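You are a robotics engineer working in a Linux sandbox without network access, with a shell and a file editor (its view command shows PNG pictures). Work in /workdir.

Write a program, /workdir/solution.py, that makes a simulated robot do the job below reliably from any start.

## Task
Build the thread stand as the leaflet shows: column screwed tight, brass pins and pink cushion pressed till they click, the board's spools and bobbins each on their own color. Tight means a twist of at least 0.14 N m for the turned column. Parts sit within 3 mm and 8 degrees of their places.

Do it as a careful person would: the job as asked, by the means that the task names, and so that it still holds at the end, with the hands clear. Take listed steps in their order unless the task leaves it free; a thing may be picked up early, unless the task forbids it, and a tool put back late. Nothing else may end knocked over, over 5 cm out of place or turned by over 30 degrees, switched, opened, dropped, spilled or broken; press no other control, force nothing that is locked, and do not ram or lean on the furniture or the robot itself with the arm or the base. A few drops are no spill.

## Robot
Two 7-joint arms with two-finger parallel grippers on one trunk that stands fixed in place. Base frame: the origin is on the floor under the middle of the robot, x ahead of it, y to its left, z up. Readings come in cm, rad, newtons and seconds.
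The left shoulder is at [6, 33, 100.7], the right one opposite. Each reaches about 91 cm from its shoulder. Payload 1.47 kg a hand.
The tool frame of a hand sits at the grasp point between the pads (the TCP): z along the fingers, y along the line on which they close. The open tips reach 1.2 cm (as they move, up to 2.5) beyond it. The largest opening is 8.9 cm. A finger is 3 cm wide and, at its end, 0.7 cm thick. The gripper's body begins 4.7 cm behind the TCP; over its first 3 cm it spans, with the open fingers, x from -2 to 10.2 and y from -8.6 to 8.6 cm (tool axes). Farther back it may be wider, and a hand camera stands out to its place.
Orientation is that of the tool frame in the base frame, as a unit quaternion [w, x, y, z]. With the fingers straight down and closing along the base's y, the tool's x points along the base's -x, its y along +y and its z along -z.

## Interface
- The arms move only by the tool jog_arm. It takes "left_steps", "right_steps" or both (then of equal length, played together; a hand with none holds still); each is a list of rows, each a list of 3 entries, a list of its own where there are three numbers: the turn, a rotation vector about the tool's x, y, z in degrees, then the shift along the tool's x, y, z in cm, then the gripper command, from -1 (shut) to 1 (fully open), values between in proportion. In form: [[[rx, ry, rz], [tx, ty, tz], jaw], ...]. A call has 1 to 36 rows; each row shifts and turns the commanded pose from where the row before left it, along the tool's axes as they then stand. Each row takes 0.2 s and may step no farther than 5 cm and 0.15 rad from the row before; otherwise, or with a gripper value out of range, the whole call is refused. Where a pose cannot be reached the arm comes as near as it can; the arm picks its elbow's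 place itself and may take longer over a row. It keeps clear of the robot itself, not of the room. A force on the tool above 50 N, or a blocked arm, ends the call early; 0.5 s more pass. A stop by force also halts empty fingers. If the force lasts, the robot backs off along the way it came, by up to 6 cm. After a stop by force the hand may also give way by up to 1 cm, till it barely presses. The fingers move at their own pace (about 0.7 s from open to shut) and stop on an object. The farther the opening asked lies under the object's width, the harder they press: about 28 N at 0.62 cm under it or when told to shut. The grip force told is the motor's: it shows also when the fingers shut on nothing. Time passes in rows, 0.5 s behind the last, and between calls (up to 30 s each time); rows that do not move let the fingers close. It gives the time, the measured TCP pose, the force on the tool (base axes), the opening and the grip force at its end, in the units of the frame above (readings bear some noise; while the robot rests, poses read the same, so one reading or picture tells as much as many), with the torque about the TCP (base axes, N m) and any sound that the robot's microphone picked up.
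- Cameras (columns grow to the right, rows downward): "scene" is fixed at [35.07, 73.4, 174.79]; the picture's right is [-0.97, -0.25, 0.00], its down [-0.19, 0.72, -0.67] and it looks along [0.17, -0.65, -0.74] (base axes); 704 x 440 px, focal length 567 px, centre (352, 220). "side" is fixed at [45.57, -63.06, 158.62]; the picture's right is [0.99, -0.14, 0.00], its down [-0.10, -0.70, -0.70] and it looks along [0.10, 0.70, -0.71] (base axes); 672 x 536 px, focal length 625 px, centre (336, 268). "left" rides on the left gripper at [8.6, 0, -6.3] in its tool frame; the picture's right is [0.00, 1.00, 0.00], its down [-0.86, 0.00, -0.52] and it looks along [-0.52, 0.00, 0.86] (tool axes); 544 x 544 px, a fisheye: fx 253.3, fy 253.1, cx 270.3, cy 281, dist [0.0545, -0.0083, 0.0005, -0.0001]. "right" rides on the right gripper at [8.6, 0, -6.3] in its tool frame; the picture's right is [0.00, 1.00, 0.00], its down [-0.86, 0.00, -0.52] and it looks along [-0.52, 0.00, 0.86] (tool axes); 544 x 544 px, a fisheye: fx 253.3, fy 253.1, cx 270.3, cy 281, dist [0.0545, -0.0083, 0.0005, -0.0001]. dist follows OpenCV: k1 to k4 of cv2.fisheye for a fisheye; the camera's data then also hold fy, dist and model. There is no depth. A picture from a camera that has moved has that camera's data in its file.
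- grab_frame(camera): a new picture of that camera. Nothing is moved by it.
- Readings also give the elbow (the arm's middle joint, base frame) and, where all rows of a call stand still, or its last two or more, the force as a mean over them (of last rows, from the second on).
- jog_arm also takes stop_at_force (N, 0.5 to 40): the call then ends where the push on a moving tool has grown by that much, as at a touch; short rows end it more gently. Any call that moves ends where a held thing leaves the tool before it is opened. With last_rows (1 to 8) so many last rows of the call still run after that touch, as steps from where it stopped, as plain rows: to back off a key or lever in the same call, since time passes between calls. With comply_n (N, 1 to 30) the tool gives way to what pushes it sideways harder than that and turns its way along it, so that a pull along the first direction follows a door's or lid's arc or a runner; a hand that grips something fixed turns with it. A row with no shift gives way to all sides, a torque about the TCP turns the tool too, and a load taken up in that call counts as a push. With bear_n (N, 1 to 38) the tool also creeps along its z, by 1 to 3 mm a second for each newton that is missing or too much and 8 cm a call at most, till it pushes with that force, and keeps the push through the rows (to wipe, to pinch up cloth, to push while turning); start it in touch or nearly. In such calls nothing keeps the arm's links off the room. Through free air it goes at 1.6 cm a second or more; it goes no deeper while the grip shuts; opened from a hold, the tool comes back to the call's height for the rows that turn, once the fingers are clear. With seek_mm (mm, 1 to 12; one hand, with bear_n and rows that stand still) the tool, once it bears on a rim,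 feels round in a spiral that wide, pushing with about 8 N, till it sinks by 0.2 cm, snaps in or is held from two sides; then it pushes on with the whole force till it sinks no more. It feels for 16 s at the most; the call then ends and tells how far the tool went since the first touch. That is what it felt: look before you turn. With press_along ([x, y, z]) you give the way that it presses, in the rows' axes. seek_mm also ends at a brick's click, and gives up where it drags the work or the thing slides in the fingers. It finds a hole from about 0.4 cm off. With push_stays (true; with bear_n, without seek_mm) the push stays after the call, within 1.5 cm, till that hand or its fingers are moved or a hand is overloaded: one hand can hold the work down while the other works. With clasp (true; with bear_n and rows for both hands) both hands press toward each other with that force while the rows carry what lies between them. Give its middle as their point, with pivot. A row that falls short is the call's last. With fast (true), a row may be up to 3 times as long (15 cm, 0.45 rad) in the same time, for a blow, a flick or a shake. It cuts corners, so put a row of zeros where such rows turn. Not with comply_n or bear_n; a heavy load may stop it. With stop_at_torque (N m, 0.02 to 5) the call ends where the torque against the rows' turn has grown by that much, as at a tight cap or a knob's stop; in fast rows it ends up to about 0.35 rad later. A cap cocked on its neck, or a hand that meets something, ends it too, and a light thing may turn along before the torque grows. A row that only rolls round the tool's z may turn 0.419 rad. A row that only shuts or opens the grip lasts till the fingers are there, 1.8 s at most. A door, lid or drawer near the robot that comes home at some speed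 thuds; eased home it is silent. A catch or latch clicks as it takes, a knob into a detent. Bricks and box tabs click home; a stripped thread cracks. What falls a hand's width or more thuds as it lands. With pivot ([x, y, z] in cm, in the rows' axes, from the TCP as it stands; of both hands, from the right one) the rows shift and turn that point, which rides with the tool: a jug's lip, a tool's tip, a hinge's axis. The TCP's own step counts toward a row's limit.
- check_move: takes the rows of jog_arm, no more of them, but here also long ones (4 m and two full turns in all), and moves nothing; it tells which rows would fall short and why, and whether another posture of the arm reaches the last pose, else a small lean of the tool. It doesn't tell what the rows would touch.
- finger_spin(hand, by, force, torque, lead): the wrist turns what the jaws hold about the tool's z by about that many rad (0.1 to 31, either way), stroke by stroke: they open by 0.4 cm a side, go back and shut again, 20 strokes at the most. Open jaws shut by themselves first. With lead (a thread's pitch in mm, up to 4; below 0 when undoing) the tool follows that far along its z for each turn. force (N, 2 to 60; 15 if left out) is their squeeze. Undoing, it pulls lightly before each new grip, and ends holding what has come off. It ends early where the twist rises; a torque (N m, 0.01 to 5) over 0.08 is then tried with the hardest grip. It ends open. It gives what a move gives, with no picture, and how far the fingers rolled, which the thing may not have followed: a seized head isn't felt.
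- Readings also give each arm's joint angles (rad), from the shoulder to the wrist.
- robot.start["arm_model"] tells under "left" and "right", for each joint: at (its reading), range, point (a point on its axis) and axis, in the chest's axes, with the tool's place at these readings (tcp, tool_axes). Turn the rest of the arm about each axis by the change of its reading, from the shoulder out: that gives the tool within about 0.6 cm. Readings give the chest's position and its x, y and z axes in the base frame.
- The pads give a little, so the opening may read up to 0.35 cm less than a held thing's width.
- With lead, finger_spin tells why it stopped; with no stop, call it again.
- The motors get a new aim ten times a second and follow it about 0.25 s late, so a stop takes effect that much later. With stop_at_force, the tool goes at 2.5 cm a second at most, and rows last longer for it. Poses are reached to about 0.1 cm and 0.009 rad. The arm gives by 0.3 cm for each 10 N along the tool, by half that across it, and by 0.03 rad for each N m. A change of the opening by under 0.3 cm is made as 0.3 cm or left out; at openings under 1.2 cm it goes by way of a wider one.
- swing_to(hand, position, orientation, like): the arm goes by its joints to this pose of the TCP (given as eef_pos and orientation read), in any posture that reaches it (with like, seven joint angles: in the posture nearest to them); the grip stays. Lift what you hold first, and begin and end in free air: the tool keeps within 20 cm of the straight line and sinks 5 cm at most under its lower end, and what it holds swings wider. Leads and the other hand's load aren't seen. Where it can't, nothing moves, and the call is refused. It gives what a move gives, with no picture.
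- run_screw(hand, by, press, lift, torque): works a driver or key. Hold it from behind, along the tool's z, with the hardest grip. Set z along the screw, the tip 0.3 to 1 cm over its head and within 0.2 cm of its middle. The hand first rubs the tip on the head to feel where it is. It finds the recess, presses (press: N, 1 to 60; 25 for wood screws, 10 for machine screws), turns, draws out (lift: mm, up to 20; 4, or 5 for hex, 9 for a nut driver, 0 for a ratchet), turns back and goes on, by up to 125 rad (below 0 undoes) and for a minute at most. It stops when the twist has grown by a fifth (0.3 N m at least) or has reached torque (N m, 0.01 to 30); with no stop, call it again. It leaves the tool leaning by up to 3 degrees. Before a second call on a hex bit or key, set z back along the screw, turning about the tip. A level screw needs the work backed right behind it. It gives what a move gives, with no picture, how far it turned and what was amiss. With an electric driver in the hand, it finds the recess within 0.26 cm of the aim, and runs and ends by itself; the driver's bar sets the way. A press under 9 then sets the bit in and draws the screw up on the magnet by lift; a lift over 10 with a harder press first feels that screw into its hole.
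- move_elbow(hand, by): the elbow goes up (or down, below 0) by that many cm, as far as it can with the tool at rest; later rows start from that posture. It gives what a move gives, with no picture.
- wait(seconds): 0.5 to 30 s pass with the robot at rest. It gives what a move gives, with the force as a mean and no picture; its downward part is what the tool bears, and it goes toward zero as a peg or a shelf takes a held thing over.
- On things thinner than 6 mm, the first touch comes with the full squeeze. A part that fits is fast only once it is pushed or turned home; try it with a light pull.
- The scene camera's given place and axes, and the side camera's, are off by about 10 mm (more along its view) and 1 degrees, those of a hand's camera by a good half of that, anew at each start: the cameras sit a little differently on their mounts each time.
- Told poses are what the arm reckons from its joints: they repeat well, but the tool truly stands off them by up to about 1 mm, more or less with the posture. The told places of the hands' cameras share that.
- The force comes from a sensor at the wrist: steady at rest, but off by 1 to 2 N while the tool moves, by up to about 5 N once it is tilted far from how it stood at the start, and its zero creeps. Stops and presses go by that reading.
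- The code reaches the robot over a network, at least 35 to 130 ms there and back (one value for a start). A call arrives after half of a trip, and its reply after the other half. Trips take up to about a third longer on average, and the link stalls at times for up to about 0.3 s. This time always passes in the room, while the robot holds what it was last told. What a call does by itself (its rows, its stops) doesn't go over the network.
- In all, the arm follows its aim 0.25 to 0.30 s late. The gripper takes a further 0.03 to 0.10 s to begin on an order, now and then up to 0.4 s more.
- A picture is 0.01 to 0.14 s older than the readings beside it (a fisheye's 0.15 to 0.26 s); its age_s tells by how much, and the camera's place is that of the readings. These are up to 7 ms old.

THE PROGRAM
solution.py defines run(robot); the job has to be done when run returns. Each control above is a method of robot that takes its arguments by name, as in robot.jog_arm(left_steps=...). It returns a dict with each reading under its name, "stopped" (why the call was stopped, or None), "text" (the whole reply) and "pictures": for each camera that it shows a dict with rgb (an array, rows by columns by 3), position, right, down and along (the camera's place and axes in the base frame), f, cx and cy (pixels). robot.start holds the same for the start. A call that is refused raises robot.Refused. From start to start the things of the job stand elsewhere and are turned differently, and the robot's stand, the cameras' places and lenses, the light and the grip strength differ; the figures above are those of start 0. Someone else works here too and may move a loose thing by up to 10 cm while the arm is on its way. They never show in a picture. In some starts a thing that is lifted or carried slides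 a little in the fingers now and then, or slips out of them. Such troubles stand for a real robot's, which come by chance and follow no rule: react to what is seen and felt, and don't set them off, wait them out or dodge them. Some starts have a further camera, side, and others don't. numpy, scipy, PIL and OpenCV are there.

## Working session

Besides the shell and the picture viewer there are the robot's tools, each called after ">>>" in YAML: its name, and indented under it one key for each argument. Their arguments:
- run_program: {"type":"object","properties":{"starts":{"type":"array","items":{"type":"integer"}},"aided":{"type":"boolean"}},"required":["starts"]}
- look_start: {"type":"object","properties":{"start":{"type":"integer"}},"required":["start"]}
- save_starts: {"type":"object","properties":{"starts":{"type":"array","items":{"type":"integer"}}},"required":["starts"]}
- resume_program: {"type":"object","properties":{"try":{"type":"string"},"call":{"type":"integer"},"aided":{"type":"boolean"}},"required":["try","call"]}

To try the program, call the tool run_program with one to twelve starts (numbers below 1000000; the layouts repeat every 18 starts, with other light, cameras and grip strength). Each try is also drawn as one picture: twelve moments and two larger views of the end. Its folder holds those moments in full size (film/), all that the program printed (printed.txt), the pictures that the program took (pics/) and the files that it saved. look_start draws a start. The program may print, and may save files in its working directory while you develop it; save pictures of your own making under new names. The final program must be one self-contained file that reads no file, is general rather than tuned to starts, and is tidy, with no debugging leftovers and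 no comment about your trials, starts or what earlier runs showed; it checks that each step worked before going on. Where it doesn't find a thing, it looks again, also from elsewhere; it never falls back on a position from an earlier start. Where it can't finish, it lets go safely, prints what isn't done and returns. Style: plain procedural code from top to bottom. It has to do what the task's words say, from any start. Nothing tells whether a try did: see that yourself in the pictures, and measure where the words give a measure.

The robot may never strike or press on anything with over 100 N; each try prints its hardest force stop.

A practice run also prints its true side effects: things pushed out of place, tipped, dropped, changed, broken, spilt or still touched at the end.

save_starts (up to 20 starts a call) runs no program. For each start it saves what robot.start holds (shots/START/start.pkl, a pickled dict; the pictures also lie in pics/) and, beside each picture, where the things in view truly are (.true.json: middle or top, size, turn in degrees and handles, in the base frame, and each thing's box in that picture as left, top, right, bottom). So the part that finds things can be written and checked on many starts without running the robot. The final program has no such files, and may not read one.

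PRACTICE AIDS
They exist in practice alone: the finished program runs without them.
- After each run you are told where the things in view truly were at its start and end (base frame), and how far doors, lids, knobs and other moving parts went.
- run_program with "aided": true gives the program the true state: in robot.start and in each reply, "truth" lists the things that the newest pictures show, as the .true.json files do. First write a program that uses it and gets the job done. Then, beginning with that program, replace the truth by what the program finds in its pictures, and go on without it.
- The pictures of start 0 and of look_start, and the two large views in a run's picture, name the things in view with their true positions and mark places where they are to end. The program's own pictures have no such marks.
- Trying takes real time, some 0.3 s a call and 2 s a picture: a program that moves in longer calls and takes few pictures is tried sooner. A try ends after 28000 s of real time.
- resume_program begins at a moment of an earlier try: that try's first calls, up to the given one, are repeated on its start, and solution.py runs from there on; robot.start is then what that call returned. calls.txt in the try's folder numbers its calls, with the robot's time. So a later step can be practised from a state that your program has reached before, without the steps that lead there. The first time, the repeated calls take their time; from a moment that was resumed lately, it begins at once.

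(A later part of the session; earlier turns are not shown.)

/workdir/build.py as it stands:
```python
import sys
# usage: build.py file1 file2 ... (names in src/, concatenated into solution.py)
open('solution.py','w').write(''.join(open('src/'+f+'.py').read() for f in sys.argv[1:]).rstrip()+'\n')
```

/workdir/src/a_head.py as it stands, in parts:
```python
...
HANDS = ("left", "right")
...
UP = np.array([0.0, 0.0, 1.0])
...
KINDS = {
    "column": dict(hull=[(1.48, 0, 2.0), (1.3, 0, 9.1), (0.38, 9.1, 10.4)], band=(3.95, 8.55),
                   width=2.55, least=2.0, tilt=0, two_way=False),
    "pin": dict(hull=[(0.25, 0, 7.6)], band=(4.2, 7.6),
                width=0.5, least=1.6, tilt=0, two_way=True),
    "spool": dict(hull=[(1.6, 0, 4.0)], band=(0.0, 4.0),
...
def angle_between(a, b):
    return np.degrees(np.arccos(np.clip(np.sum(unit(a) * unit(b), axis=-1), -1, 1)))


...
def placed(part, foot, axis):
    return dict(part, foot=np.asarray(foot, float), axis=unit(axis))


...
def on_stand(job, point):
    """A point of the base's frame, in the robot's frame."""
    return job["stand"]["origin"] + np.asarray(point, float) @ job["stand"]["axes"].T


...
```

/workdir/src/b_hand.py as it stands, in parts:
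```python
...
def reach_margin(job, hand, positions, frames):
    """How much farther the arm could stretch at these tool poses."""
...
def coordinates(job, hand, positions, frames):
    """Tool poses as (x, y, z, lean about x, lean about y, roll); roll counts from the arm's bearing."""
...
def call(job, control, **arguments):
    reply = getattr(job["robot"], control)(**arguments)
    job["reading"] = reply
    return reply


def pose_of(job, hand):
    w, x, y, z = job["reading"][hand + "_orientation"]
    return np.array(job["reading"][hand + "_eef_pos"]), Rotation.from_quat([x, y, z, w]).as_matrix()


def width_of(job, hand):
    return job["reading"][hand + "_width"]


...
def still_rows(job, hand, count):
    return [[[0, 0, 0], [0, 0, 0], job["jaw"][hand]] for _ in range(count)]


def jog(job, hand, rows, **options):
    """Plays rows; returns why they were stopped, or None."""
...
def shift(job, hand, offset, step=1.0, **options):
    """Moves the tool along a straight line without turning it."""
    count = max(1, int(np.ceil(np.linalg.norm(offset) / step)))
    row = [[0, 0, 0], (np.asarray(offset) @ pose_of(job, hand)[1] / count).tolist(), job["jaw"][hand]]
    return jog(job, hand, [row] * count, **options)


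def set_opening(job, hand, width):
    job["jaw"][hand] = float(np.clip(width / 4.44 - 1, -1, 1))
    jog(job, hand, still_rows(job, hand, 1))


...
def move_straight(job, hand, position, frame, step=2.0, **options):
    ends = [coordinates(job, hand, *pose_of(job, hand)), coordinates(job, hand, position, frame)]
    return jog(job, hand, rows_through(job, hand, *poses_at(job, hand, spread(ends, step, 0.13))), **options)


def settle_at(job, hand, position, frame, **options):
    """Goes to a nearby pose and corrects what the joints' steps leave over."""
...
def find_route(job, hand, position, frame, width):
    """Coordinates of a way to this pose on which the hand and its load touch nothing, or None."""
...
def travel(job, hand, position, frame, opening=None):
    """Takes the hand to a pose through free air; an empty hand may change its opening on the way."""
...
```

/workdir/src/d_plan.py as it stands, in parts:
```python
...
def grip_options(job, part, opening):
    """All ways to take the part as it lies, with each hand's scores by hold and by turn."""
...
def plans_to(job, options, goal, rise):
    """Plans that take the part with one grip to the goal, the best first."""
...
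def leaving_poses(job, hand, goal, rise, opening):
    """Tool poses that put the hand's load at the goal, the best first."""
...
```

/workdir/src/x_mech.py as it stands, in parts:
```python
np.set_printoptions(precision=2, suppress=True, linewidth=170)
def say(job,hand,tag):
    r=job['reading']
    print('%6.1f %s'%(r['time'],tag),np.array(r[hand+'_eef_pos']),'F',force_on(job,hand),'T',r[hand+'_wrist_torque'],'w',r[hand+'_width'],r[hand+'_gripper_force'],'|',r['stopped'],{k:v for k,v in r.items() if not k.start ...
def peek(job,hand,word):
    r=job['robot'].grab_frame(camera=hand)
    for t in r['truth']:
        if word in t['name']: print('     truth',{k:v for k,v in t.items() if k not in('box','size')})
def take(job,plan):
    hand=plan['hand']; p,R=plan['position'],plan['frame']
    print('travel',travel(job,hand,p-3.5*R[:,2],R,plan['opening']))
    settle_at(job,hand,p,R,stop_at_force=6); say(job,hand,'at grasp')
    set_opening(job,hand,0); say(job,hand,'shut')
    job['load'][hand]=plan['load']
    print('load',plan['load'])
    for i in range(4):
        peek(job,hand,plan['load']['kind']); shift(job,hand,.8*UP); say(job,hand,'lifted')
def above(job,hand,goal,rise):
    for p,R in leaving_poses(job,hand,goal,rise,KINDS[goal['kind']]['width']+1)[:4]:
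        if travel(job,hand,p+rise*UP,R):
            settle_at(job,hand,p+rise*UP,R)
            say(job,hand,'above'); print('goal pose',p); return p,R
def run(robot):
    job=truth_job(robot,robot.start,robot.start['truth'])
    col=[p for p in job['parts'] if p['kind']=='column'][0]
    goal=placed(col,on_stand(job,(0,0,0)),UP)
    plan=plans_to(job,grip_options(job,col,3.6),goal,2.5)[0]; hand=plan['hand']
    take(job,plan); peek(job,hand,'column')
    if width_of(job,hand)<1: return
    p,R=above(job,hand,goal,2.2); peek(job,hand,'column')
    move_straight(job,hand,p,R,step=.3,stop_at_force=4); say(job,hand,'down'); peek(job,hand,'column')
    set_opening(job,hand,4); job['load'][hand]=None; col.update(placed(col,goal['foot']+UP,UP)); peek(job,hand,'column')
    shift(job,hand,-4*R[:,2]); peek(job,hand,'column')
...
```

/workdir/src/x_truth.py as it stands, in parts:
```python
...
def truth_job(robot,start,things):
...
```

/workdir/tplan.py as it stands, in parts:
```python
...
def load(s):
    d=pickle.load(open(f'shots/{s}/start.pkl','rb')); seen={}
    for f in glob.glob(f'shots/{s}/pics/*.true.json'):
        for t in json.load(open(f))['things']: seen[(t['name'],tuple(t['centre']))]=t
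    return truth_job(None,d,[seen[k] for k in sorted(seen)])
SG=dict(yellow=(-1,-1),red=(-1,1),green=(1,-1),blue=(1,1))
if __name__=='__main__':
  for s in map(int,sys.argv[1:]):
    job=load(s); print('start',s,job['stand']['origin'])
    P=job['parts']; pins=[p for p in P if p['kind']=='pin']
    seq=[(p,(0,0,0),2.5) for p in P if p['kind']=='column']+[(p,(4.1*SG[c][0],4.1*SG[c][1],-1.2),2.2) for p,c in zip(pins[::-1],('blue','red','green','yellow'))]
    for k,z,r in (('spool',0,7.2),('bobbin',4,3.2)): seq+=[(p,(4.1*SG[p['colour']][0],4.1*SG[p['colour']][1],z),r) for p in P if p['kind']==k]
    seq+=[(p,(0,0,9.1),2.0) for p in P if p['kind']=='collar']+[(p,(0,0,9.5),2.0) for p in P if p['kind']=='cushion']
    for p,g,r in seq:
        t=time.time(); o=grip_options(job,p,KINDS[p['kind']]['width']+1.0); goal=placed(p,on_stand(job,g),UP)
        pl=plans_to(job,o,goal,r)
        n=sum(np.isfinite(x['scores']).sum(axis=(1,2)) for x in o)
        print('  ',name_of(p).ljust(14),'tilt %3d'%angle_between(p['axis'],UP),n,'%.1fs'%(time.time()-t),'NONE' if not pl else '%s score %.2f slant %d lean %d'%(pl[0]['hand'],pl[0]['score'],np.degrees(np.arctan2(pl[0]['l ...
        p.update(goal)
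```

>>> run_program:
  starts: [8,17]
  aided: true

```text
start 8: the program ran to its end; ended at 40 s after 38 calls; force stops 0; side effects: none; picture: runs/007_start8/film.png
truly, at the start (base frame, cm): green wooden spool middle [74.9, 30.1, 87.5], turned -104.0 degrees; green plastic bobbin middle [57.9, 11.6, 87.5], turned 79.0 degrees; red wooden spool middle [45.9, 30.6, 87.5], turned -84.0 degrees; red plastic bobbin middle [67.6, 29.5, 87.5], turned -30.0 degrees; blue wooden spool middle [55.2, 30.3, 88.9], turned -99.0 degrees; blue plastic bobbin middle [59.6, 28.3, 87.5], turned 167.0 degrees; yellow wooden spool middle [57.5, 20.0, 88.9], turned -47.0 degrees; yellow plastic bobbin middle [48.4, 21.1, 87.0], turned 26.0 degrees; cushion collar middle [48.0, -32.1, 87.4], turned 6.0 degrees; turned column middle [65.2, -15.2, 88.3], turned -173.0 degrees; brass pin middle [53.2, -13.5, 90.7], turned -90.0 degrees; brass pin middle [53.2, -18.3, 90.7], turned -90.0 degrees; brass pin middle [53.2, -23.1, 90.7], turned -90.0 degrees; brass pin middle [53.2, -27.9, 90.7], turned -90.0 degrees; pink cushion top middle [61.3, -33.4, 88.9], turned -118.0 degrees; thread stand base middle [59.0, -1.0, 88.5], turned -90.0 degrees
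truly, at the end (base frame, cm): green wooden spool middle [74.9, 30.1, 87.5], turned -104.0 degrees; green plastic bobbin middle [57.9, 11.6, 87.5], turned 79.0 degrees; red wooden spool middle [45.9, 30.6, 87.5], turned -84.0 degrees; red plastic bobbin middle [67.6, 29.5, 87.5], turned -30.0 degrees; blue wooden spool middle [55.2, 30.3, 88.9], turned -99.0 degrees; blue plastic bobbin middle [59.6, 28.3, 87.5], turned 167.0 degrees; yellow wooden spool middle [57.5, 20.0, 88.9], turned -47.0 degrees; yellow plastic bobbin middle [48.4, 21.1, 87.0], turned 26.0 degrees; cushion collar middle [48.0, -32.1, 87.4], turned 6.0 degrees; turned column middle [59.0, 8.5, 89.2], turned -68.0 degrees; brass pin middle [53.2, -13.5, 90.7], turned -90.0 degrees; brass pin middle [53.2, -18.3, 90.7], turned -90.0 degrees; brass pin middle [53.2, -23.1, 90.7], turned -90.0 degrees; brass pin middle [53.2, -27.9, 90.7], turned -90.0 degrees; pink cushion top middle [61.3, -33.4, 88.9], turned -118.0 degrees; thread stand base middle [59.0, -1.0, 88.5], turned -90.0 degrees
    truth {'name': 'turned column', 'centre': [65.3, -15.2, 91.4], 'yaw': -172.0, 'tilt': 89, 'foot_top_z': [89.7, 93.1]}
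  18.2 above [58.57 -2.84 97.89] F [-0.2 -0.5  0.1] T [-0.01, 0.0, -0.02] w 2.56 28.2 | None {}
goal pose [58.52 -2.79 95.66]
     truth {'name': 'turned column', 'centre': [59.1, -1.0, 96.3], 'yaw': 172.0, 'tilt': 2, 'foot_top_z': [91.1, 101.4]}
  20.1 down [58.51 -2.73 96.94] F [ 0.2 -0.7  0.3] T [0.06, -0.03, 0.02] w 2.56 27.6 | stopped in row 6 (right hand): the force on the tool changed by as much as was asked; the commanded pose now lies on the row's line, as far along as the tool got {'stopped in row 6 (right hand)': "the force on the tool changed by as much as was asked; the commanded pose now lies on the row's line, as far along as the tool got"}
     truth {'name': 'turned column', 'centre': [59.0, -0.9, 95.3], 'yaw': 173.0, 'tilt': 2, 'foot_top_z': [90.2, 100.5]}
     truth {'name': 'turned column', 'centre': [59.0, 8.5, 89.2], 'yaw': -63.0, 'tilt': 108, 'foot_top_z': [85.8, 92.6]}
     truth {'name': 'turned column', 'centre': [59.0, 8.5, 89.2], 'yaw': -68.0, 'tilt': 108, 'foot_top_z': [85.8, 92.5]}
True
  30.8 over [58.96 -0.98 97.95] F [-0.1  0.1  0.1] T [-0.02, 0.0, 0.0] w 3.97 0.1 | None {}
     truth {'name': 'turned column', 'centre': [59.0, 8.5, 89.2], 'yaw': -68.0, 'tilt': 108, 'foot_top_z': [85.8, 92.5]}
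  33.3 spin [58.94 -0.96 97.96] F [ 0.06 -0.11 -0.17] T [-0.01, -0.02, 0.0] w 0.0 23.6 | the jaws are shut, and hold nothing {'fingers rolled': 0.0, 'strokes': 0}
     truth {'name': 'turned column', 'centre': [59.0, 8.5, 89.2], 'yaw': -68.0, 'tilt': 108, 'foot_top_z': [85.8, 92.5]}
  35.5 spin [58.94 -0.96 97.96] F [ 0.06 -0.1  -0.16] T [0.04, -0.04, 0.0] w 0.0 22.7 | the jaws are shut, and hold nothing {'fingers rolled': 0.0, 'strokes': 0}
     truth {'name': 'turned column', 'centre': [59.0, 8.5, 89.2], 'yaw': -68.0, 'tilt': 108, 'foot_top_z': [85.8, 92.5]}
  37.7 spin [58.94 -0.96 97.96] F [ 0.02 -0.1  -0.16] T [0.02, -0.03, 0.0] w 0.0 22.1 | the jaws are shut, and hold nothing {'fingers rolled': 0.0, 'strokes': 0}
     truth {'name': 'turned column', 'centre': [59.0, 8.5, 89.2], 'yaw': -68.0, 'tilt': 108, 'foot_top_z': [85.8, 92.5]}
  39.9 spin [58.94 -0.96 97.96] F [ 0.03 -0.09 -0.16] T [0.01, -0.03, 0.0] w 0.0 22.0 | the jaws are shut, and hold nothing {'fingers rolled': 0.0, 'strokes': 0}
     truth {'name': 'turned column', 'centre': [59.0, 8.5, 89.2], 'yaw': -68.0, 'tilt': 108, 'foot_top_z': [85.8, 92.5]}

start 17: the program ran to its end; ended at 132 s after 39 calls; force stops 0; side effects: none; picture: runs/007_start17/film.png
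truly, at the start (base frame, cm): green wooden spool middle [49.4, 21.7, 88.9], turned 48.0 degrees; green plastic bobbin middle [60.3, 16.5, 87.5], turned -157.0 degrees; red wooden spool middle [73.7, 24.5, 88.0], turned 45.0 degrees; red plastic bobbin middle [47.5, -14.2, 86.9], turned 86.0 degrees; blue wooden spool middle [64.9, 29.0, 88.9], turned -25.0 degrees; blue plastic bobbin middle [73.5, 30.6, 86.6], turned 18.0 degrees; yellow wooden spool middle [45.9, 2.7, 87.5], turned -90.0 degrees; yellow plastic bobbin middle [60.5, 23.7, 87.5], turned 80.0 degrees; cushion collar middle [48.0, -21.5, 87.4], turned -1.0 degrees; turned column middle [64.4, 11.2, 88.3], turned -22.0 degrees; brass pin middle [53.2, -13.5, 90.7], turned -90.0 degrees; brass pin middle [53.2, -18.3, 90.7], turned -90.0 degrees; brass pin middle [53.2, -23.1, 90.7], turned -90.0 degrees; brass pin middle [53.2, -27.9, 90.7], turned -90.0 degrees; pink cushion top middle [60.5, -23.8, 88.9], turned 43.0 degrees; thread stand base middle [59.0, -1.0, 88.5], turned -90.0 degrees
truly, at the end (base frame, cm): green wooden spool middle [49.4, 21.7, 88.9], turned 48.0 degrees; green plastic bobbin middle [60.3, 16.5, 87.5], turned -157.0 degrees; red wooden spool middle [73.7, 24.5, 88.0], turned 45.0 degrees; red plastic bobbin middle [47.5, -14.2, 86.9], turned 86.0 degrees; blue wooden spool middle [64.9, 29.0, 88.9], turned -25.0 degrees; blue plastic bobbin middle [73.5, 30.6, 86.6], turned 18.0 degrees; yellow wooden spool middle [45.9, 2.7, 87.5], turned -90.0 degrees; yellow plastic bobbin middle [60.5, 23.7, 87.5], turned 80.0 degrees; cushion collar middle [48.0, -21.5, 87.4], turned -1.0 degrees; turned column middle [59.0, -1.0, 94.0], turned 14.0 degrees; brass pin middle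 [53.2, -13.5, 90.7], turned -90.0 degrees; brass pin middle [53.2, -18.3, 90.7], turned -90.0 degrees; brass pin middle [53.2, -23.1, 90.7], turned -90.0 degrees; brass pin middle [53.2, -27.9, 90.7], turned -90.0 degrees; pink cushion top middle [60.5, -23.8, 88.9], turned 43.0 degrees; thread stand base middle [59.0, -1.0, 88.5], turned -91.0 degrees
 -0.5] T [0.02, 0.0, 0.0] w 2.61 27.3 | None {}
     truth {'name': 'turned column', 'centre': [64.4, 11.2, 91.5], 'yaw': -22.0, 'tilt': 91, 'foot_top_z': [90.0, 93.0]}
  18.2 above [58.57  0.76 97.89] F [-0.2  0.2 -0.8] T [-0.1, 0.0, 0.01] w 2.61 28.0 | None {}
goal pose [58.52  0.79 95.66]
     truth {'name': 'turned column', 'centre': [59.0, -1.1, 96.2], 'yaw': 15.0, 'tilt': 0, 'foot_top_z': [91.1, 101.3]}
  20.8 down [58.56  0.86 96.  ] F [ 0.   0.3 -0.1] T [-0.06, -0.03, -0.04] w 2.61 28.0 | stopped in row 8 (left hand): the force on the tool changed by as much as was asked; the commanded pose now lies on the row's line, as far along as the tool got {'stopped in row 8 (left hand)': "the force on the tool changed by as much as was asked; the commanded pose now lies on the row's line, as far along as the tool got"}
     truth {'name': 'turned column', 'centre': [59.0, -1.0, 94.3], 'yaw': 15.0, 'tilt': 0, 'foot_top_z': [89.2, 99.4]}
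     truth {'name': 'turned column', 'centre': [59.0, -1.0, 94.3], 'yaw': 15.0, 'tilt': 0, 'foot_top_z': [89.2, 99.4]}
     truth {'name': 'turned column', 'centre': [59.0, -1.0, 94.3], 'yaw': 15.0, 'tilt': 0, 'foot_top_z': [89.2, 99.4]}
True
  31.3 over [59.04 -1.04 97.87] F [0.  0.1 0.2] T [-0.01, 0.0, 0.0] w 3.96 0.1 | None {}
     truth {'name': 'turned column', 'centre': [59.0, -1.0, 94.3], 'yaw': 15.0, 'tilt': 0, 'foot_top_z': [89.2, 99.4]}
  58.6 spin [59.02 -0.97 97.78] F [-0.11  0.01  0.04] T [-0.01, -0.02, 0.0] w 3.8 0.1 | None {'fingers rolled': 6.283, 'strokes': 4}
     truth {'name': 'turned column', 'centre': [59.0, -1.0, 94.2], 'yaw': 15.0, 'tilt': 0, 'foot_top_z': [89.1, 99.3]}
  86.2 spin [58.96 -0.92 97.63] F [-0.1   0.05  0.08] T [0.03, -0.03, 0.0] w 3.8 0.0 | None {'fingers rolled': 6.283, 'strokes': 4}
     truth {'name': 'turned column', 'centre': [59.0, -1.0, 94.1], 'yaw': 15.0, 'tilt': 0, 'foot_top_z': [89.0, 99.2]}
 120.7 spin [59.02 -0.91 97.55] F [-0.13 -0.17  0.18] T [0.01, -0.03, 0.0] w 3.8 0.1 | the twist at the wrist rose to the torque asked for {'fingers rolled': 6.109, 'strokes': 5}
     truth {'name': 'turned column', 'centre': [59.0, -1.0, 94.0], 'yaw': 16.0, 'tilt': 0, 'foot_top_z': [88.9, 99.1]}
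 132.4 spin [58.98 -0.93 97.54] F [-0.14 -0.06  0.01] T [0.02, -0.02, 0.01] w 3.8 0.0 | the twist at the wrist rose to the torque asked for {'fingers rolled': 0.035, 'strokes': 2}
     truth {'name': 'turned column', 'centre': [59.0, -1.0, 94.0], 'yaw': 14.0, 'tilt': 0, 'foot_top_z': [88.9, 99.1]}
```

```bash
cd /workdir && tail -12 runs/007_start17/calls.txt | cut -c1-200
python - <<'E'
s=open('src/x_mech.py').read()
s=s[:s.index("def take")]+'''
def take(job,plan):
    hand=plan['hand']; p,R=plan['position'],plan['frame']
    print('travel',travel(job,hand,p-3.5*R[:,2],R,plan['opening']))
    settle_at(job,hand,p,R,stop_at_force=6); say(job,hand,'at grasp')
    set_opening(job,hand,0); say(job,hand,'shut')
    job['load'][hand]=plan['load']; print('load',plan['load'])
    shift(job,hand,3*UP); say(job,hand,'lifted')
def above(job,hand,goal,rise):
    for p,R in leaving_poses(job,hand,goal,rise,KINDS[goal['kind']]['width']+1)[:4]:
        if travel(job,hand,p+rise*UP,R):
            settle_at(job,hand,p+rise*UP,R)
            say(job,hand,'above'); print('goal pose',p,'lean',angle_between(R[:,2],-UP)); return p,R
def resumed(robot):
    r=robot.wait(seconds=.5); r['arm_model']={h:{'point':[[6,33 if h=='left' else -33,0]]} for h in HANDS}
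    things={(t['name'],tuple(t['centre'])):t for c in('scene','left','right') for t in robot.grab_frame(camera=c)['truth']}
    job=truth_job(robot,r,list(things.values()))
    for h in HANDS: job['jaw'][h]=min(1,width_of(job,h)/4.44-1)
    return job
def run(robot):
    job=resumed(robot); hand='left'
    for tq in (.25,.3,.4,.5,.7,1.0):
        call(job,'finger_spin',hand=hand,by=1.0,force=15,torque=tq,lead=1); say(job,hand,'spin %s'%tq); peek(job,hand,'column')
'''
open('src/x_mech.py','w').write(s)
E
python build.py a_head b_hand d_plan x_truth x_mech
```

```text
28 29.8 s jog_arm
29 30.5 s jog_arm
30 31.3 s jog_arm
31 31.4 s grab_frame
32 58.6 s finger_spin
33 58.7 s grab_frame
34 86.2 s finger_spin
35 86.2 s grab_frame
36 120.7 s finger_spin
37 120.8 s grab_frame
38 132.4 s finger_spin
39 132.5 s grab_frame
```

>>> resume_program:
  try: "007_start17"
  call: 37
  aided: true

```text
start 17: the program ran to its end; ended at 186 s after 16 calls; force stops 0; side effects: none; picture: runs/008_start17/film.png
truly, at the start (base frame, cm): green wooden spool middle [49.4, 21.7, 88.9], turned 48.0 degrees; green plastic bobbin middle [60.3, 16.5, 87.5], turned -157.0 degrees; red wooden spool middle [73.7, 24.5, 88.0], turned 45.0 degrees; red plastic bobbin middle [47.5, -14.2, 86.9], turned 86.0 degrees; blue wooden spool middle [64.9, 29.0, 88.9], turned -25.0 degrees; blue plastic bobbin middle [73.5, 30.6, 86.6], turned 18.0 degrees; yellow wooden spool middle [45.9, 2.7, 87.5], turned -90.0 degrees; yellow plastic bobbin middle [60.5, 23.7, 87.5], turned 80.0 degrees; cushion collar middle [48.0, -21.5, 87.4], turned -1.0 degrees; turned column middle [64.4, 11.2, 88.3], turned -22.0 degrees; brass pin middle [53.2, -13.5, 90.7], turned -90.0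 degrees; brass pin middle [53.2, -18.3, 90.7], turned -90.0 degrees; brass pin middle [53.2, -23.1, 90.7], turned -90.0 degrees; brass pin middle [53.2, -27.9, 90.7], turned -90.0 degrees; pink cushion top middle [60.5, -23.8, 88.9], turned 43.0 degrees; thread stand base middle [59.0, -1.0, 88.5], turned -90.0 degrees
truly, at the end (base frame, cm): green wooden spool middle [49.4, 21.7, 88.9], turned 48.0 degrees; green plastic bobbin middle [60.3, 16.5, 87.5], turned -157.0 degrees; red wooden spool middle [73.7, 24.5, 88.0], turned 45.0 degrees; red plastic bobbin middle [47.5, -14.2, 86.9], turned 86.0 degrees; blue wooden spool middle [64.9, 29.0, 88.9], turned -25.0 degrees; blue plastic bobbin middle [73.5, 30.6, 86.6], turned 18.0 degrees; yellow wooden spool middle [45.9, 2.7, 87.5], turned -90.0 degrees; yellow plastic bobbin middle [60.5, 23.7, 87.5], turned 80.0 degrees; cushion collar middle [48.0, -21.5, 87.4], turned -1.0 degrees; turned column middle [59.0, -1.0, 94.0], turned 14.0 degrees; brass pin middle [53.2, -13.5, 90.7], turned -90.0 degrees; brass pin middle [53.2, -18.3, 90.7], turned -90.0 degrees; brass pin middle [53.2, -23.1, 90.7], turned -90.0 degrees; brass pin middle [53.2, -27.9, 90.7], turned -90.0 degrees; pink cushion top middle [60.5, -23.8, 88.9], turned 43.0 degrees; thread stand base middle [59.0, -1.0, 88.5], turned -91.0 degrees
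 133.7 spin 0.25 [59.09 -0.88 97.52] F [-0.07 -0.08  0.01] T [-0.02, -0.04, 0.01] w 3.83 0.0 | the twist at the wrist rose to the torque asked for {'fingers rolled': 0.017, 'strokes': 2}
     truth {'name': 'turned column', 'centre': [59.0, -0.9, 94.0], 'yaw': 15.0, 'tilt': 0, 'foot_top_z': [88.9, 99.1]}
 145.6 spin 0.3 [59.1  -0.97 97.53] F [-0.11 -0.13 -0.03] T [-0.01, -0.03, 0.01] w 3.83 0.1 | the twist at the wrist rose to the torque asked for {'fingers rolled': 0.017, 'strokes': 2}
     truth {'name': 'turned column', 'centre': [59.0, -0.9, 94.0], 'yaw': 17.0, 'tilt': 0, 'foot_top_z': [88.9, 99.1]}
 157.9 spin 0.4 [59.05 -0.98 97.5 ] F [-0.24 -0.13  0.06] T [0.02, -0.03, 0.0] w 3.83 0.1 | the twist at the wrist rose to the torque asked for {'fingers rolled': 0.175, 'strokes': 2}
     truth {'name': 'turned column', 'centre': [59.0, -1.0, 94.0], 'yaw': 16.0, 'tilt': 0, 'foot_top_z': [88.9, 99.1]}
 165.6 spin 0.5 [59.05 -0.89 97.49] F [0.07 0.02 0.1 ] T [-0.01, 0.01, 0.01] w 3.8 0.1 | None {'fingers rolled': 0.995, 'strokes': 1}
     truth {'name': 'turned column', 'centre': [59.0, -1.0, 94.0], 'yaw': 14.0, 'tilt': 0, 'foot_top_z': [88.9, 99.1]}
 173.2 spin 0.7 [59.31 -0.93 97.48] F [-0.08 -0.12  0.11] T [0.01, -0.03, 0.01] w 3.8 0.0 | None {'fingers rolled': 0.995, 'strokes': 1}
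     truth {'name': 'turned column', 'centre': [59.0, -1.0, 94.0], 'yaw': 14.0, 'tilt': 0, 'foot_top_z': [88.9, 99.1]}
 186.0 spin 1.0 [59.3  -0.9  97.52] F [ 0.17 -0.63  0.08] T [0.01, -0.01, 0.01] w 3.76 0.0 | None {'fingers rolled': 0.995, 'strokes': 1}
     truth {'name': 'turned column', 'centre': [59.0, -1.0, 94.0], 'yaw': 14.0, 'tilt': 0, 'foot_top_z': [88.9, 99.1]}
```

```bash
cd /workdir
python - <<'E'
s=open('src/x_mech.py').read()
s=s[:s.index("def run")]+'''
SG=dict(yellow=(-1,-1),red=(-1,1),green=(1,-1),blue=(1,1))
def run(robot):
    job=resumed(robot); hand='left'
    shift(job,hand,8*UP,step=3); move_straight(job,hand,np.array([40,40,112.]),pose_of(job,hand)[1],step=4)
    pins=sorted([p for p in job['parts'] if p['kind']=='pin'],key=lambda p:-p['foot'][1])
    for pin,c,off in zip(pins,('blue','red','green','yellow'),((0,0,0),(.15,0,0),(0,.25,0),(0,0,0))):
        goal=placed(pin,on_stand(job,(4.1*SG[c][0],4.1*SG[c][1],-1.2))+off,UP)
        plan=[p for p in plans_to(job,grip_options(job,pin,1.8),goal,2.2) if p['hand']=='right'][0]; hand=plan['hand']
        take(job,plan)
        p,R=above(job,hand,goal,1.8); peek(job,hand,'pin')
        move_straight(job,hand,p-UP,R,step=.3,stop_at_force=3); say(job,hand,'down'); peek(job,hand,'pin')
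        if pose_of(job,hand)[0][2]>p[2]+1:
            jog(job,hand,still_rows(job,hand,2),bear_n=8,seek_mm=4,press_along=(-UP@R).tolist()); say(job,hand,'seek'); peek(job,hand,'pin')
        for f in (8,14,20,28):
            jog(job,hand,still_rows(job,hand,5),bear_n=f,press_along=(-UP@R).tolist()); say(job,hand,'bear %d'%f)
            if 'click' in job['reading']['text']: break
        peek(job,hand,'pin')
        set_opening(job,hand,1.8); job['load'][hand]=None; pin.update(goal); peek(job,hand,'pin')
        shift(job,hand,-4*R[:,2])
'''
s=s.replace("if word in t['name']:","if word in t['name'] and (word!='pin' or abs(t['centre'][0]-53.2)>.3 and 'pink' not in t['name']):")
s=s.replace("k.startswith(('left_','right_','chest'))","k.startswith(('left_','right_','chest','stopped'))").replace("r['stopped'],","(r['stopped'] or '')[:90],")
open('src/x_mech.py','w').write(s)
E
python build.py a_head b_hand d_plan x_truth x_mech
```

```text
(no output)
```

>>> resume_program:
  try: "007_start17"
  call: 37
  aided: true

```text
start 17: the program ran to its end; ended at 236 s after 79 calls; force stops 0; side effects: none; picture: runs/009_start17/film.png
truly, at the start (base frame, cm): green wooden spool middle [49.4, 21.7, 88.9], turned 48.0 degrees; green plastic bobbin middle [60.3, 16.5, 87.5], turned -157.0 degrees; red wooden spool middle [73.7, 24.5, 88.0], turned 45.0 degrees; red plastic bobbin middle [47.5, -14.2, 86.9], turned 86.0 degrees; blue wooden spool middle [64.9, 29.0, 88.9], turned -25.0 degrees; blue plastic bobbin middle [73.5, 30.6, 86.6], turned 18.0 degrees; yellow wooden spool middle [45.9, 2.7, 87.5], turned -90.0 degrees; yellow plastic bobbin middle [60.5, 23.7, 87.5], turned 80.0 degrees; cushion collar middle [48.0, -21.5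, 87.4], turned -1.0 degrees; turned column middle [64.4, 11.2, 88.3], turned -22.0 degrees; brass pin middle [53.2, -13.5, 90.7], turned -90.0 degrees; brass pin middle [53.2, -18.3, 90.7], turned -90.0 degrees; brass pin middle [53.2, -23.1, 90.7], turned -90.0 degrees; brass pin middle [53.2, -27.9, 90.7], turned -90.0 degrees; pink cushion top middle [60.5, -23.8, 88.9], turned 43.0 degrees; thread stand base middle [59.0, -1.0, 88.5], turned -90.0 degrees
truly, at the end (base frame, cm): green wooden spool middle [49.4, 21.7, 88.9], turned 48.0 degrees; green plastic bobbin middle [60.3, 16.5, 87.5], turned -157.0 degrees; red wooden spool middle [73.7, 24.5, 88.0], turned 45.0 degrees; red plastic bobbin middle [47.5, -14.2, 86.9], turned 86.0 degrees; blue wooden spool middle [64.9, 29.0, 88.9], turned -25.0 degrees; blue plastic bobbin middle [73.5, 30.6, 86.6], turned 18.0 degrees; yellow wooden spool middle [45.9, 2.7, 87.5], turned -90.0 degrees; yellow plastic bobbin middle [60.5, 23.7, 87.5], turned 80.0 degrees; cushion collar middle [48.0, -21.5, 87.4], turned -1.0 degrees; turned column middle [59.0, -1.0, 94.0], turned 15.0 degrees; brass pin middle [63.2, 3.1, 91.5], turned -75.0 degrees; brass pin middle [53.0, -18.5, 90.7], turned -75.0 degrees; brass pin middle [53.0, -23.3, 90.7], turned -105.0 degrees; brass pin middle [53.1, -28.0, 90.7], turned -90.0 degrees; pink cushion top middle [60.5, -23.8, 88.9], turned 43.0 degrees; thread stand base middle [59.0, -1.0, 88.5], turned -90.0 degrees
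4] lean 0.0
     truth {'name': 'brass pin', 'centre': [63.2, 3.1, 91.5], 'yaw': -75.0, 'tilt': 1, 'foot_top_z': [87.7, 95.3]}
 197.2 down [63.01 -4.76 94.23] F [ 0.2  0.  -0.2] T [-0.02, 0.03, 0.01] w 0.0 22.9 |  {}
     truth {'name': 'brass pin', 'centre': [63.2, 3.1, 91.5], 'yaw': -75.0, 'tilt': 1, 'foot_top_z': [87.7, 95.3]}
 198.8 bear 8 [63.07 -4.79 92.57] F [ 0.34 -0.06 -0.44] T [0.01, 0.03, 0.02] w 0.0 22.6 |  {}
 200.4 bear 14 [63.07 -4.76 91.32] F [-2.47 -1.55  6.86] T [-0.08, 0.11, 0.01] w 0.0 22.3 |  {}
 202.0 bear 20 [63.07 -4.76 91.32] F [-7.53 -4.2  19.02] T [-0.12, 0.21, 0.01] w 0.0 22.0 |  {}
 203.6 bear 28 [63.07 -4.76 91.32] F [-11.2   -5.93  26.58] T [-0.19, 0.38, -0.01] w 0.0 22.0 |  {}
     truth {'name': 'brass pin', 'centre': [63.2, 3.1, 91.5], 'yaw': -75.0, 'tilt': 1, 'foot_top_z': [87.7, 95.3]}
     truth {'name': 'brass pin', 'centre': [63.2, 3.1, 91.5], 'yaw': -75.0, 'tilt': 1, 'foot_top_z': [87.7, 95.3]}
travel False
 218.0 at grasp [ 54.58 -25.13  94.47] F [-0.1  0.2 -0.3] T [-0.04, 0.01, 0.02] w 1.82 0.1 | stopped in row 12 (right hand): the force on the tool changed by as much as was asked; the {}
 218.9 shut [ 54.46 -25.09  94.32] F [ 0.08  0.08 -0.38] T [-0.03, 0.04, 0.01] w 0.0 22.2 |  {}
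load {'kind': 'pin', 'axis': array([ 0.,  0., -1.]), 'foot': array([0.  , 0.  , 7.54]), 'id': 13}
 220.1 lifted [ 54.5  -25.04  97.39] F [ 0.3  0.1 -0.3] T [-0.04, 0.06, 0.01] w 0.0 22.7 |  {}
 224.2 above [54.9  -5.1  96.97] F [ 0.3 -0.1 -0.3] T [0.0, 0.05, 0.01] w 0.0 22.8 |  {}
goal pose [54.9  -5.1  95.24] lean 0.0
     truth {'name': 'brass pin', 'centre': [63.2, 3.1, 91.5], 'yaw': -75.0, 'tilt': 1, 'foot_top_z': [87.7, 95.3]}
 226.8 down [54.9  -5.08 94.29] F [-0.1  0.  -0.5] T [-0.01, 0.0, 0.0] w 0.0 21.9 |  {}
     truth {'name': 'brass pin', 'centre': [63.2, 3.1, 91.5], 'yaw': -75.0, 'tilt': 1, 'foot_top_z': [87.7, 95.3]}
 228.4 bear 8 [54.9  -5.08 92.58] F [ 0.17  0.13 -0.26] T [-0.04, -0.01, 0.01] w 0.0 22.4 |  {}
 230.0 bear 14 [54.94 -5.05 91.33] F [-3.25 -1.92  7.68] T [-0.22, 0.34, 0.02] w 0.0 22.1 |  {}
 231.6 bear 20 [54.94 -5.05 91.33] F [-8.15 -4.79 18.89] T [-0.25, 0.43, 0.02] w 0.0 22.3 |  {}
 233.1 bear 28 [54.94 -5.05 91.33] F [-11.78  -6.91  26.75] T [-0.32, 0.56, 0.02] w 0.0 22.1 |  {}
     truth {'name': 'brass pin', 'centre': [63.2, 3.1, 91.5], 'yaw': -75.0, 'tilt': 0, 'foot_top_z': [87.7, 95.3]}
     truth {'name': 'brass pin', 'centre': [63.2, 3.1, 91.5], 'yaw': -75.0, 'tilt': 0, 'foot_top_z': [87.7, 95.3]}
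```

```bash
cd /workdir && cat runs/009*/printed.txt | sed -e "s/'name': //; s/'foot_top_z'//" | cut -c1-330
```

```text
travel True
 138.4 at grasp [ 53.02 -13.5   94.31] F [ 0.2  0.2 -0.2] T [-0.04, 0.04, 0.0] w 1.75 0.0 |  {}
 139.4 shut [ 53.02 -13.5   94.31] F [ 0.19  0.09 -0.3 ] T [-0.02, 0.0, 0.0] w 0.49 26.5 |  {}
load {'kind': 'pin', 'axis': array([ 0.26,  0.  , -0.97]), 'foot': array([-1.72,  0.  ,  7.15]), 'id': 10}
 140.6 lifted [ 52.96 -13.53  97.32] F [-0.2 -0.5 -0.6] T [0.06, -0.04, 0.02] w 0.49 26.4 |  {}
 146.0 above [62.89  2.99 96.89] F [ 0.1 -0.2 -0.5] T [0.03, 0.0, 0.01] w 0.49 26.6 |  {}
goal pose [62.94  3.01 95.06] lean 14.999999999999996
     truth {'brass pin', 'centre': [63.1, 3.1, 93.3], 'yaw': -75.0, 'tilt': 0, : [89.5, 97.1]}
 147.8 down [62.94  3.01 95.91] F [ 0.3  0.3 -0.8] T [0.12, -0.04, 0.02] w 0.49 26.4 | stopped in row 6 (right hand): the force on the tool changed by as much as was asked; the  {}
     truth {'brass pin', 'centre': [63.1, 3.1, 92.3], 'yaw': -75.0, 'tilt': 0, : [88.5, 96.1]}
 149.4 bear 8 [62.94  3.03 95.66] F [-1.45 -0.34  4.61] T [0.01, 0.17, 0.02] w 0.49 25.8 |  {}
 151.0 bear 14 [63.02  3.09 95.12] F [-2.21 -0.64  9.93] T [0.03, 0.07, 0.01] w 0.49 26.3 |  {'heard': 'snap'}
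 152.5 bear 20 [63.14  3.17 95.1 ] F [-2.72 -0.95 16.62] T [-0.01, 0.17, 0.01] w 0.49 26.5 |  {}
 154.1 bear 28 [63.29  3.27 94.89] F [-2.41 -0.83 23.96] T [0.02, 0.04, 0.01] w 0.49 26.1 |  {}
     truth {'brass pin', 'centre': [63.4, 3.3, 91.5], 'yaw': -75.0, 'tilt': 5, : [87.7, 95.3]}
     truth {'brass pin', 'centre': [63.2, 3.2, 91.5], 'yaw': -75.0, 'tilt': 2, : [87.7, 95.3]}
travel False
 160.6 at grasp [61.07  0.04 96.06] F [ 1.4  1.4 -1. ] T [0.02, 0.05, -0.01] w 1.91 1.8 | stopped in row 2 (right hand): the force on the tool changed by as much as was asked; the  {}
 162.2 shut [61.28  0.05 96.3 ] F [2.97 2.25 0.74] T [0.03, 0.05, 0.01] w 0.0 22.5 | stopped in row 1 (right hand): the held thing left the tool; the commanded pose is now the {}
load {'kind': 'pin', 'axis': array([ 0.,  0., -1.]), 'foot': array([0.  , 0.  , 7.54]), 'id': 11}
 163.3 lifted [61.25 -0.   99.28] F [-0.2  0.  -0.3] T [-0.01, -0.03, 0.01] w 0.0 22.6 |  {}
 167.2 above [55.05  3.05 97.07] F [ 0.   0.  -0.4] T [0.0, 0.02, 0.01] w 0.0 22.6 |  {}
goal pose [55.05  3.1  95.24] lean 0.0
     truth {'brass pin', 'centre': [63.1, 3.0, 91.5], 'yaw': -75.0, 'tilt': 1, : [87.7, 95.3]}
 169.8 down [55.02  3.16 94.21] F [ 0.2  0.1 -0.2] T [-0.03, 0.05, 0.01] w 0.0 22.6 |  {}
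     truth {'brass pin', 'centre': [63.1, 3.0, 91.5], 'yaw': -75.0, 'tilt': 1, : [87.7, 95.3]}
 171.5 bear 8 [55.07  3.13 92.76] F [ 0.02 -0.19  0.63] T [-0.08, -0.06, 0.0] w 0.0 22.8 |  {}
 173.0 bear 14 [55.17  3.15 92.66] F [-4.25 -3.42 11.13] T [-0.4, -0.52, -0.24] w 0.0 22.4 |  {}
 174.6 bear 20 [55.28  3.17 92.63] F [-6.44 -5.05 18.24] T [-0.48, -0.76, -0.35] w 0.0 22.9 |  {}
 176.2 bear 28 [55.42  3.19 92.57] F [-8.55 -6.49 25.8 ] T [-0.74, -1.08, -0.44] w 0.0 22.8 |  {}
     truth {'brass pin', 'centre': [63.2, 3.1, 91.5], 'yaw': -75.0, 'tilt': 1, : [87.7, 95.3]}
     truth {'brass pin', 'centre': [63.2, 3.1, 91.5], 'yaw': -75.0, 'tilt': 1, : [87.7, 95.3]}
travel False
 188.8 at grasp [ 53.53 -16.72  94.55] F [-0.4  1.4  0. ] T [0.06, -0.01, -0.01] w 1.75 0.1 | stopped in row 12 (right hand): the force on the tool changed by as much as was asked; the {}
 189.8 shut [ 53.59 -16.78  94.47] F [ 0.07  0.38 -0.11] T [-0.06, 0.01, 0.01] w 0.0 23.0 |  {}
load {'kind': 'pin', 'axis': array([ 0.,  0., -1.]), 'foot': array([0.  , 0.  , 7.54]), 'id': 12}
 190.9 lifted [ 53.63 -16.79  97.5 ] F [ 0.  -0.1 -0.2] T [0.01, 0.02, 0.01] w 0.0 23.0 |  {}
 194.6 above [63.08 -4.9  97.07] F [ 0.2 -0.1 -0.4] T [-0.01, 0.04, 0.01] w 0.0 22.9 |  {}
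goal pose [63.1  -4.85 95.24] lean 0.0
     truth {'brass pin', 'centre': [63.2, 3.1, 91.5], 'yaw': -75.0, 'tilt': 1, : [87.7, 95.3]}
 197.2 down [63.01 -4.76 94.23] F [ 0.2  0.  -0.2] T [-0.02, 0.03, 0.01] w 0.0 22.9 |  {}
     truth {'brass pin', 'centre': [63.2, 3.1, 91.5], 'yaw': -75.0, 'tilt': 1, : [87.7, 95.3]}
 198.8 bear 8 [63.07 -4.79 92.57] F [ 0.34 -0.06 -0.44] T [0.01, 0.03, 0.02] w 0.0 22.6 |  {}
 200.4 bear 14 [63.07 -4.76 91.32] F [-2.47 -1.55  6.86] T [-0.08, 0.11, 0.01] w 0.0 22.3 |  {}
 202.0 bear 20 [63.07 -4.76 91.32] F [-7.53 -4.2  19.02] T [-0.12, 0.21, 0.01] w 0.0 22.0 |  {}
 203.6 bear 28 [63.07 -4.76 91.32] F [-11.2   -5.93  26.58] T [-0.19, 0.38, -0.01] w 0.0 22.0 |  {}
     truth {'brass pin', 'centre': [63.2, 3.1, 91.5], 'yaw': -75.0, 'tilt': 1, : [87.7, 95.3]}
     truth {'brass pin', 'centre': [63.2, 3.1, 91.5], 'yaw': -75.0, 'tilt': 1, : [87.7, 95.3]}
travel False
 218.0 at grasp [ 54.58 -25.13  94.47] F [-0.1  0.2 -0.3] T [-0.04, 0.01, 0.02] w 1.82 0.1 | stopped in row 12 (right hand): the force on the tool changed by as much as was asked; the {}
 218.9 shut [ 54.46 -25.09  94.32] F [ 0.08  0.08 -0.38] T [-0.03, 0.04, 0.01] w 0.0 22.2 |  {}
load {'kind': 'pin', 'axis': array([ 0.,  0., -1.]), 'foot': array([0.  , 0.  , 7.54]), 'id': 13}
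 220.1 lifted [ 54.5  -25.04  97.39] F [ 0.3  0.1 -0.3] T [-0.04, 0.06, 0.01] w 0.0 22.7 |  {}
 224.2 above [54.9  -5.1  96.97] F [ 0.3 -0.1 -0.3] T [0.0, 0.05, 0.01] w 0.0 22.8 |  {}
goal pose [54.9  -5.1  95.24] lean 0.0
     truth {'brass pin', 'centre': [63.2, 3.1, 91.5], 'yaw': -75.0, 'tilt': 1, : [87.7, 95.3]}
 226.8 down [54.9  -5.08 94.29] F [-0.1  0.  -0.5] T [-0.01, 0.0, 0.0] w 0.0 21.9 |  {}
     truth {'brass pin', 'centre': [63.2, 3.1, 91.5], 'yaw': -75.0, 'tilt': 1, : [87.7, 95.3]}
 228.4 bear 8 [54.9  -5.08 92.58] F [ 0.17  0.13 -0.26] T [-0.04, -0.01, 0.01] w 0.0 22.4 |  {}
 230.0 bear 14 [54.94 -5.05 91.33] F [-3.25 -1.92  7.68] T [-0.22, 0.34, 0.02] w 0.0 22.1 |  {}
 231.6 bear 20 [54.94 -5.05 91.33] F [-8.15 -4.79 18.89] T [-0.25, 0.43, 0.02] w 0.0 22.3 |  {}
 233.1 bear 28 [54.94 -5.05 91.33] F [-11.78  -6.91  26.75] T [-0.32, 0.56, 0.02] w 0.0 22.1 |  {}
     truth {'brass pin', 'centre': [63.2, 3.1, 91.5], 'yaw': -75.0, 'tilt': 0, : [87.7, 95.3]}
     truth {'brass pin', 'centre': [63.2, 3.1, 91.5], 'yaw': -75.0, 'tilt': 0, : [87.7, 95.3]}
```

```bash
cd /workdir
cat > t.py <<'E'
from tplan import *
job=load(17)
class Fake:
    def check_move(s,**k): return {'text':'ok'}
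job['robot']=Fake()
col=[p for p in job['parts'] if p['kind']=='column'][0]; col.update(placed(col,on_stand(job,(0,0,0)),UP))
pins=sorted([p for p in job['parts'] if p['kind']=='pin'],key=lambda p:-p['foot'][1])
goal=placed(pins[0],on_stand(job,(4.1,4.1,-1.2)),UP)
plan=[p for p in plans_to(job,grip_options(job,pins[0],1.8),goal,2.2) if p['hand']=='right'][0]
job['load']['right']=plan['load']
p,R=leaving_poses(job,'right',goal,1.8,1.5)[0]; job['load']['right']=None
pins[0].update(goal); p=p-4*R[:,2]+[.35,.26,0]
q=Rotation.from_matrix(R).as_quat(); job['reading']={'right_eef_pos':p,'right_orientation':q[[3,0,1,2]]}
goal=placed(pins[1],on_stand(job,(-4.1,4.1,-1.2)),UP)
plan=[p for p in plans_to(job,grip_options(job,pins[1],1.8),goal,2.2) if p['hand']=='right'][0]
P,F=plan['position'],plan['frame']; print(p,P,reach_margin(job,'right',p,R))
print(coordinates(job,'right',p,R),coordinates(job,'right',P,F))
t=time.time();print(find_route(job,'right',P-3.5*F[:,2],F,1.8),time.time()-t)
E
python t.py; sed -n 18,32p runs/009*/calls.txt
```

```text
[62.71  2.39 98.92] [ 53.2  -18.3   94.44] 7.374896596789746
[62.71  2.39 98.92  0.21 -0.16  0.36] [ 53.2  -18.3   94.44   0.    -0.    -0.04]
[[ 62.71   2.39  98.92   0.21  -0.16   0.36]
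 [ 62.71   2.39 103.84   0.21  -0.16   0.36]
 [ 60.13  -1.83 103.84   0.14  -0.03   0.13]
 [ 53.2  -18.3   97.94   0.    -0.    -0.04]
 [ 53.2  -18.3   97.94   0.    -0.    -0.04]] 0.11846041679382324
18 18.2 s jog_arm
19 18.2 s grab_frame
20 20.8 s jog_arm
21 20.8 s grab_frame
22 21.8 s jog_arm
23 21.9 s grab_frame
24 23.2 s jog_arm
25 23.3 s grab_frame
26 23.4 s check_move
27 27.2 s jog_arm
28 29.8 s jog_arm
29 30.5 s jog_arm
30 31.3 s jog_arm
31 31.4 s grab_frame
32 58.6 s finger_spin
```

```bash
cd /workdir && sed -n 56,80p runs/009*/calls.txt | tr '\n' ';'
```

```text
56 147.8 s jog_arm;57 147.8 s grab_frame;58 149.4 s jog_arm;59 151.0 s jog_arm;60 152.5 s jog_arm;61 154.1 s jog_arm;62 154.2 s grab_frame;63 156.0 s jog_arm;64 156.1 s grab_frame;65 157.4 s jog_arm;66 160.6 s jog_arm;67 162.2 s jog_arm;68 163.3 s jog_arm;69 163.5 s check_move;70 166.4 s jog_arm;71 167.2 s jog_arm;72 167.3 s grab_frame;73 169.8 s jog_arm;74 169.9 s grab_frame;75 171.5 s jog_arm;76 173.0 s jog_arm;77 174.6 s jog_arm;78 176.2 s jog_arm;79 176.2 s grab_frame;80 177.2 s jog_arm;
```

```bash
cd /workdir && python - <<'E'
s=open('src/x_mech.py').read()
s=s.replace("if 'click' in job['reading']['text']: break","if 'heard' in job['reading']: break")
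s=s.replace("""peek(job,hand,'pin')
        shift(job,hand,-4*R[:,2])""","""say(job,hand,'opened'); peek(job,hand,'pin')
        settle_at(job,hand,p-5*R[:,2],R); say(job,hand,'back')""")
s=s.replace("    print('travel',travel(job,hand,p-3.5*R[:,2],R,plan['opening']))","    assert travel(job,hand,p-3.5*R[:,2],R,plan['opening'])")
s=s.replace("def say(","def say(").replace("print('     truth',{k:v for k,v in t.items() if k not in('box','size')})","print('     truth',*[v for k,v in t.items() if k not in('box','size')])")
open('src/x_mech.py','w').write(s)
E
python build.py a_head b_hand d_plan x_truth x_mech
```

```text
(no output)
```

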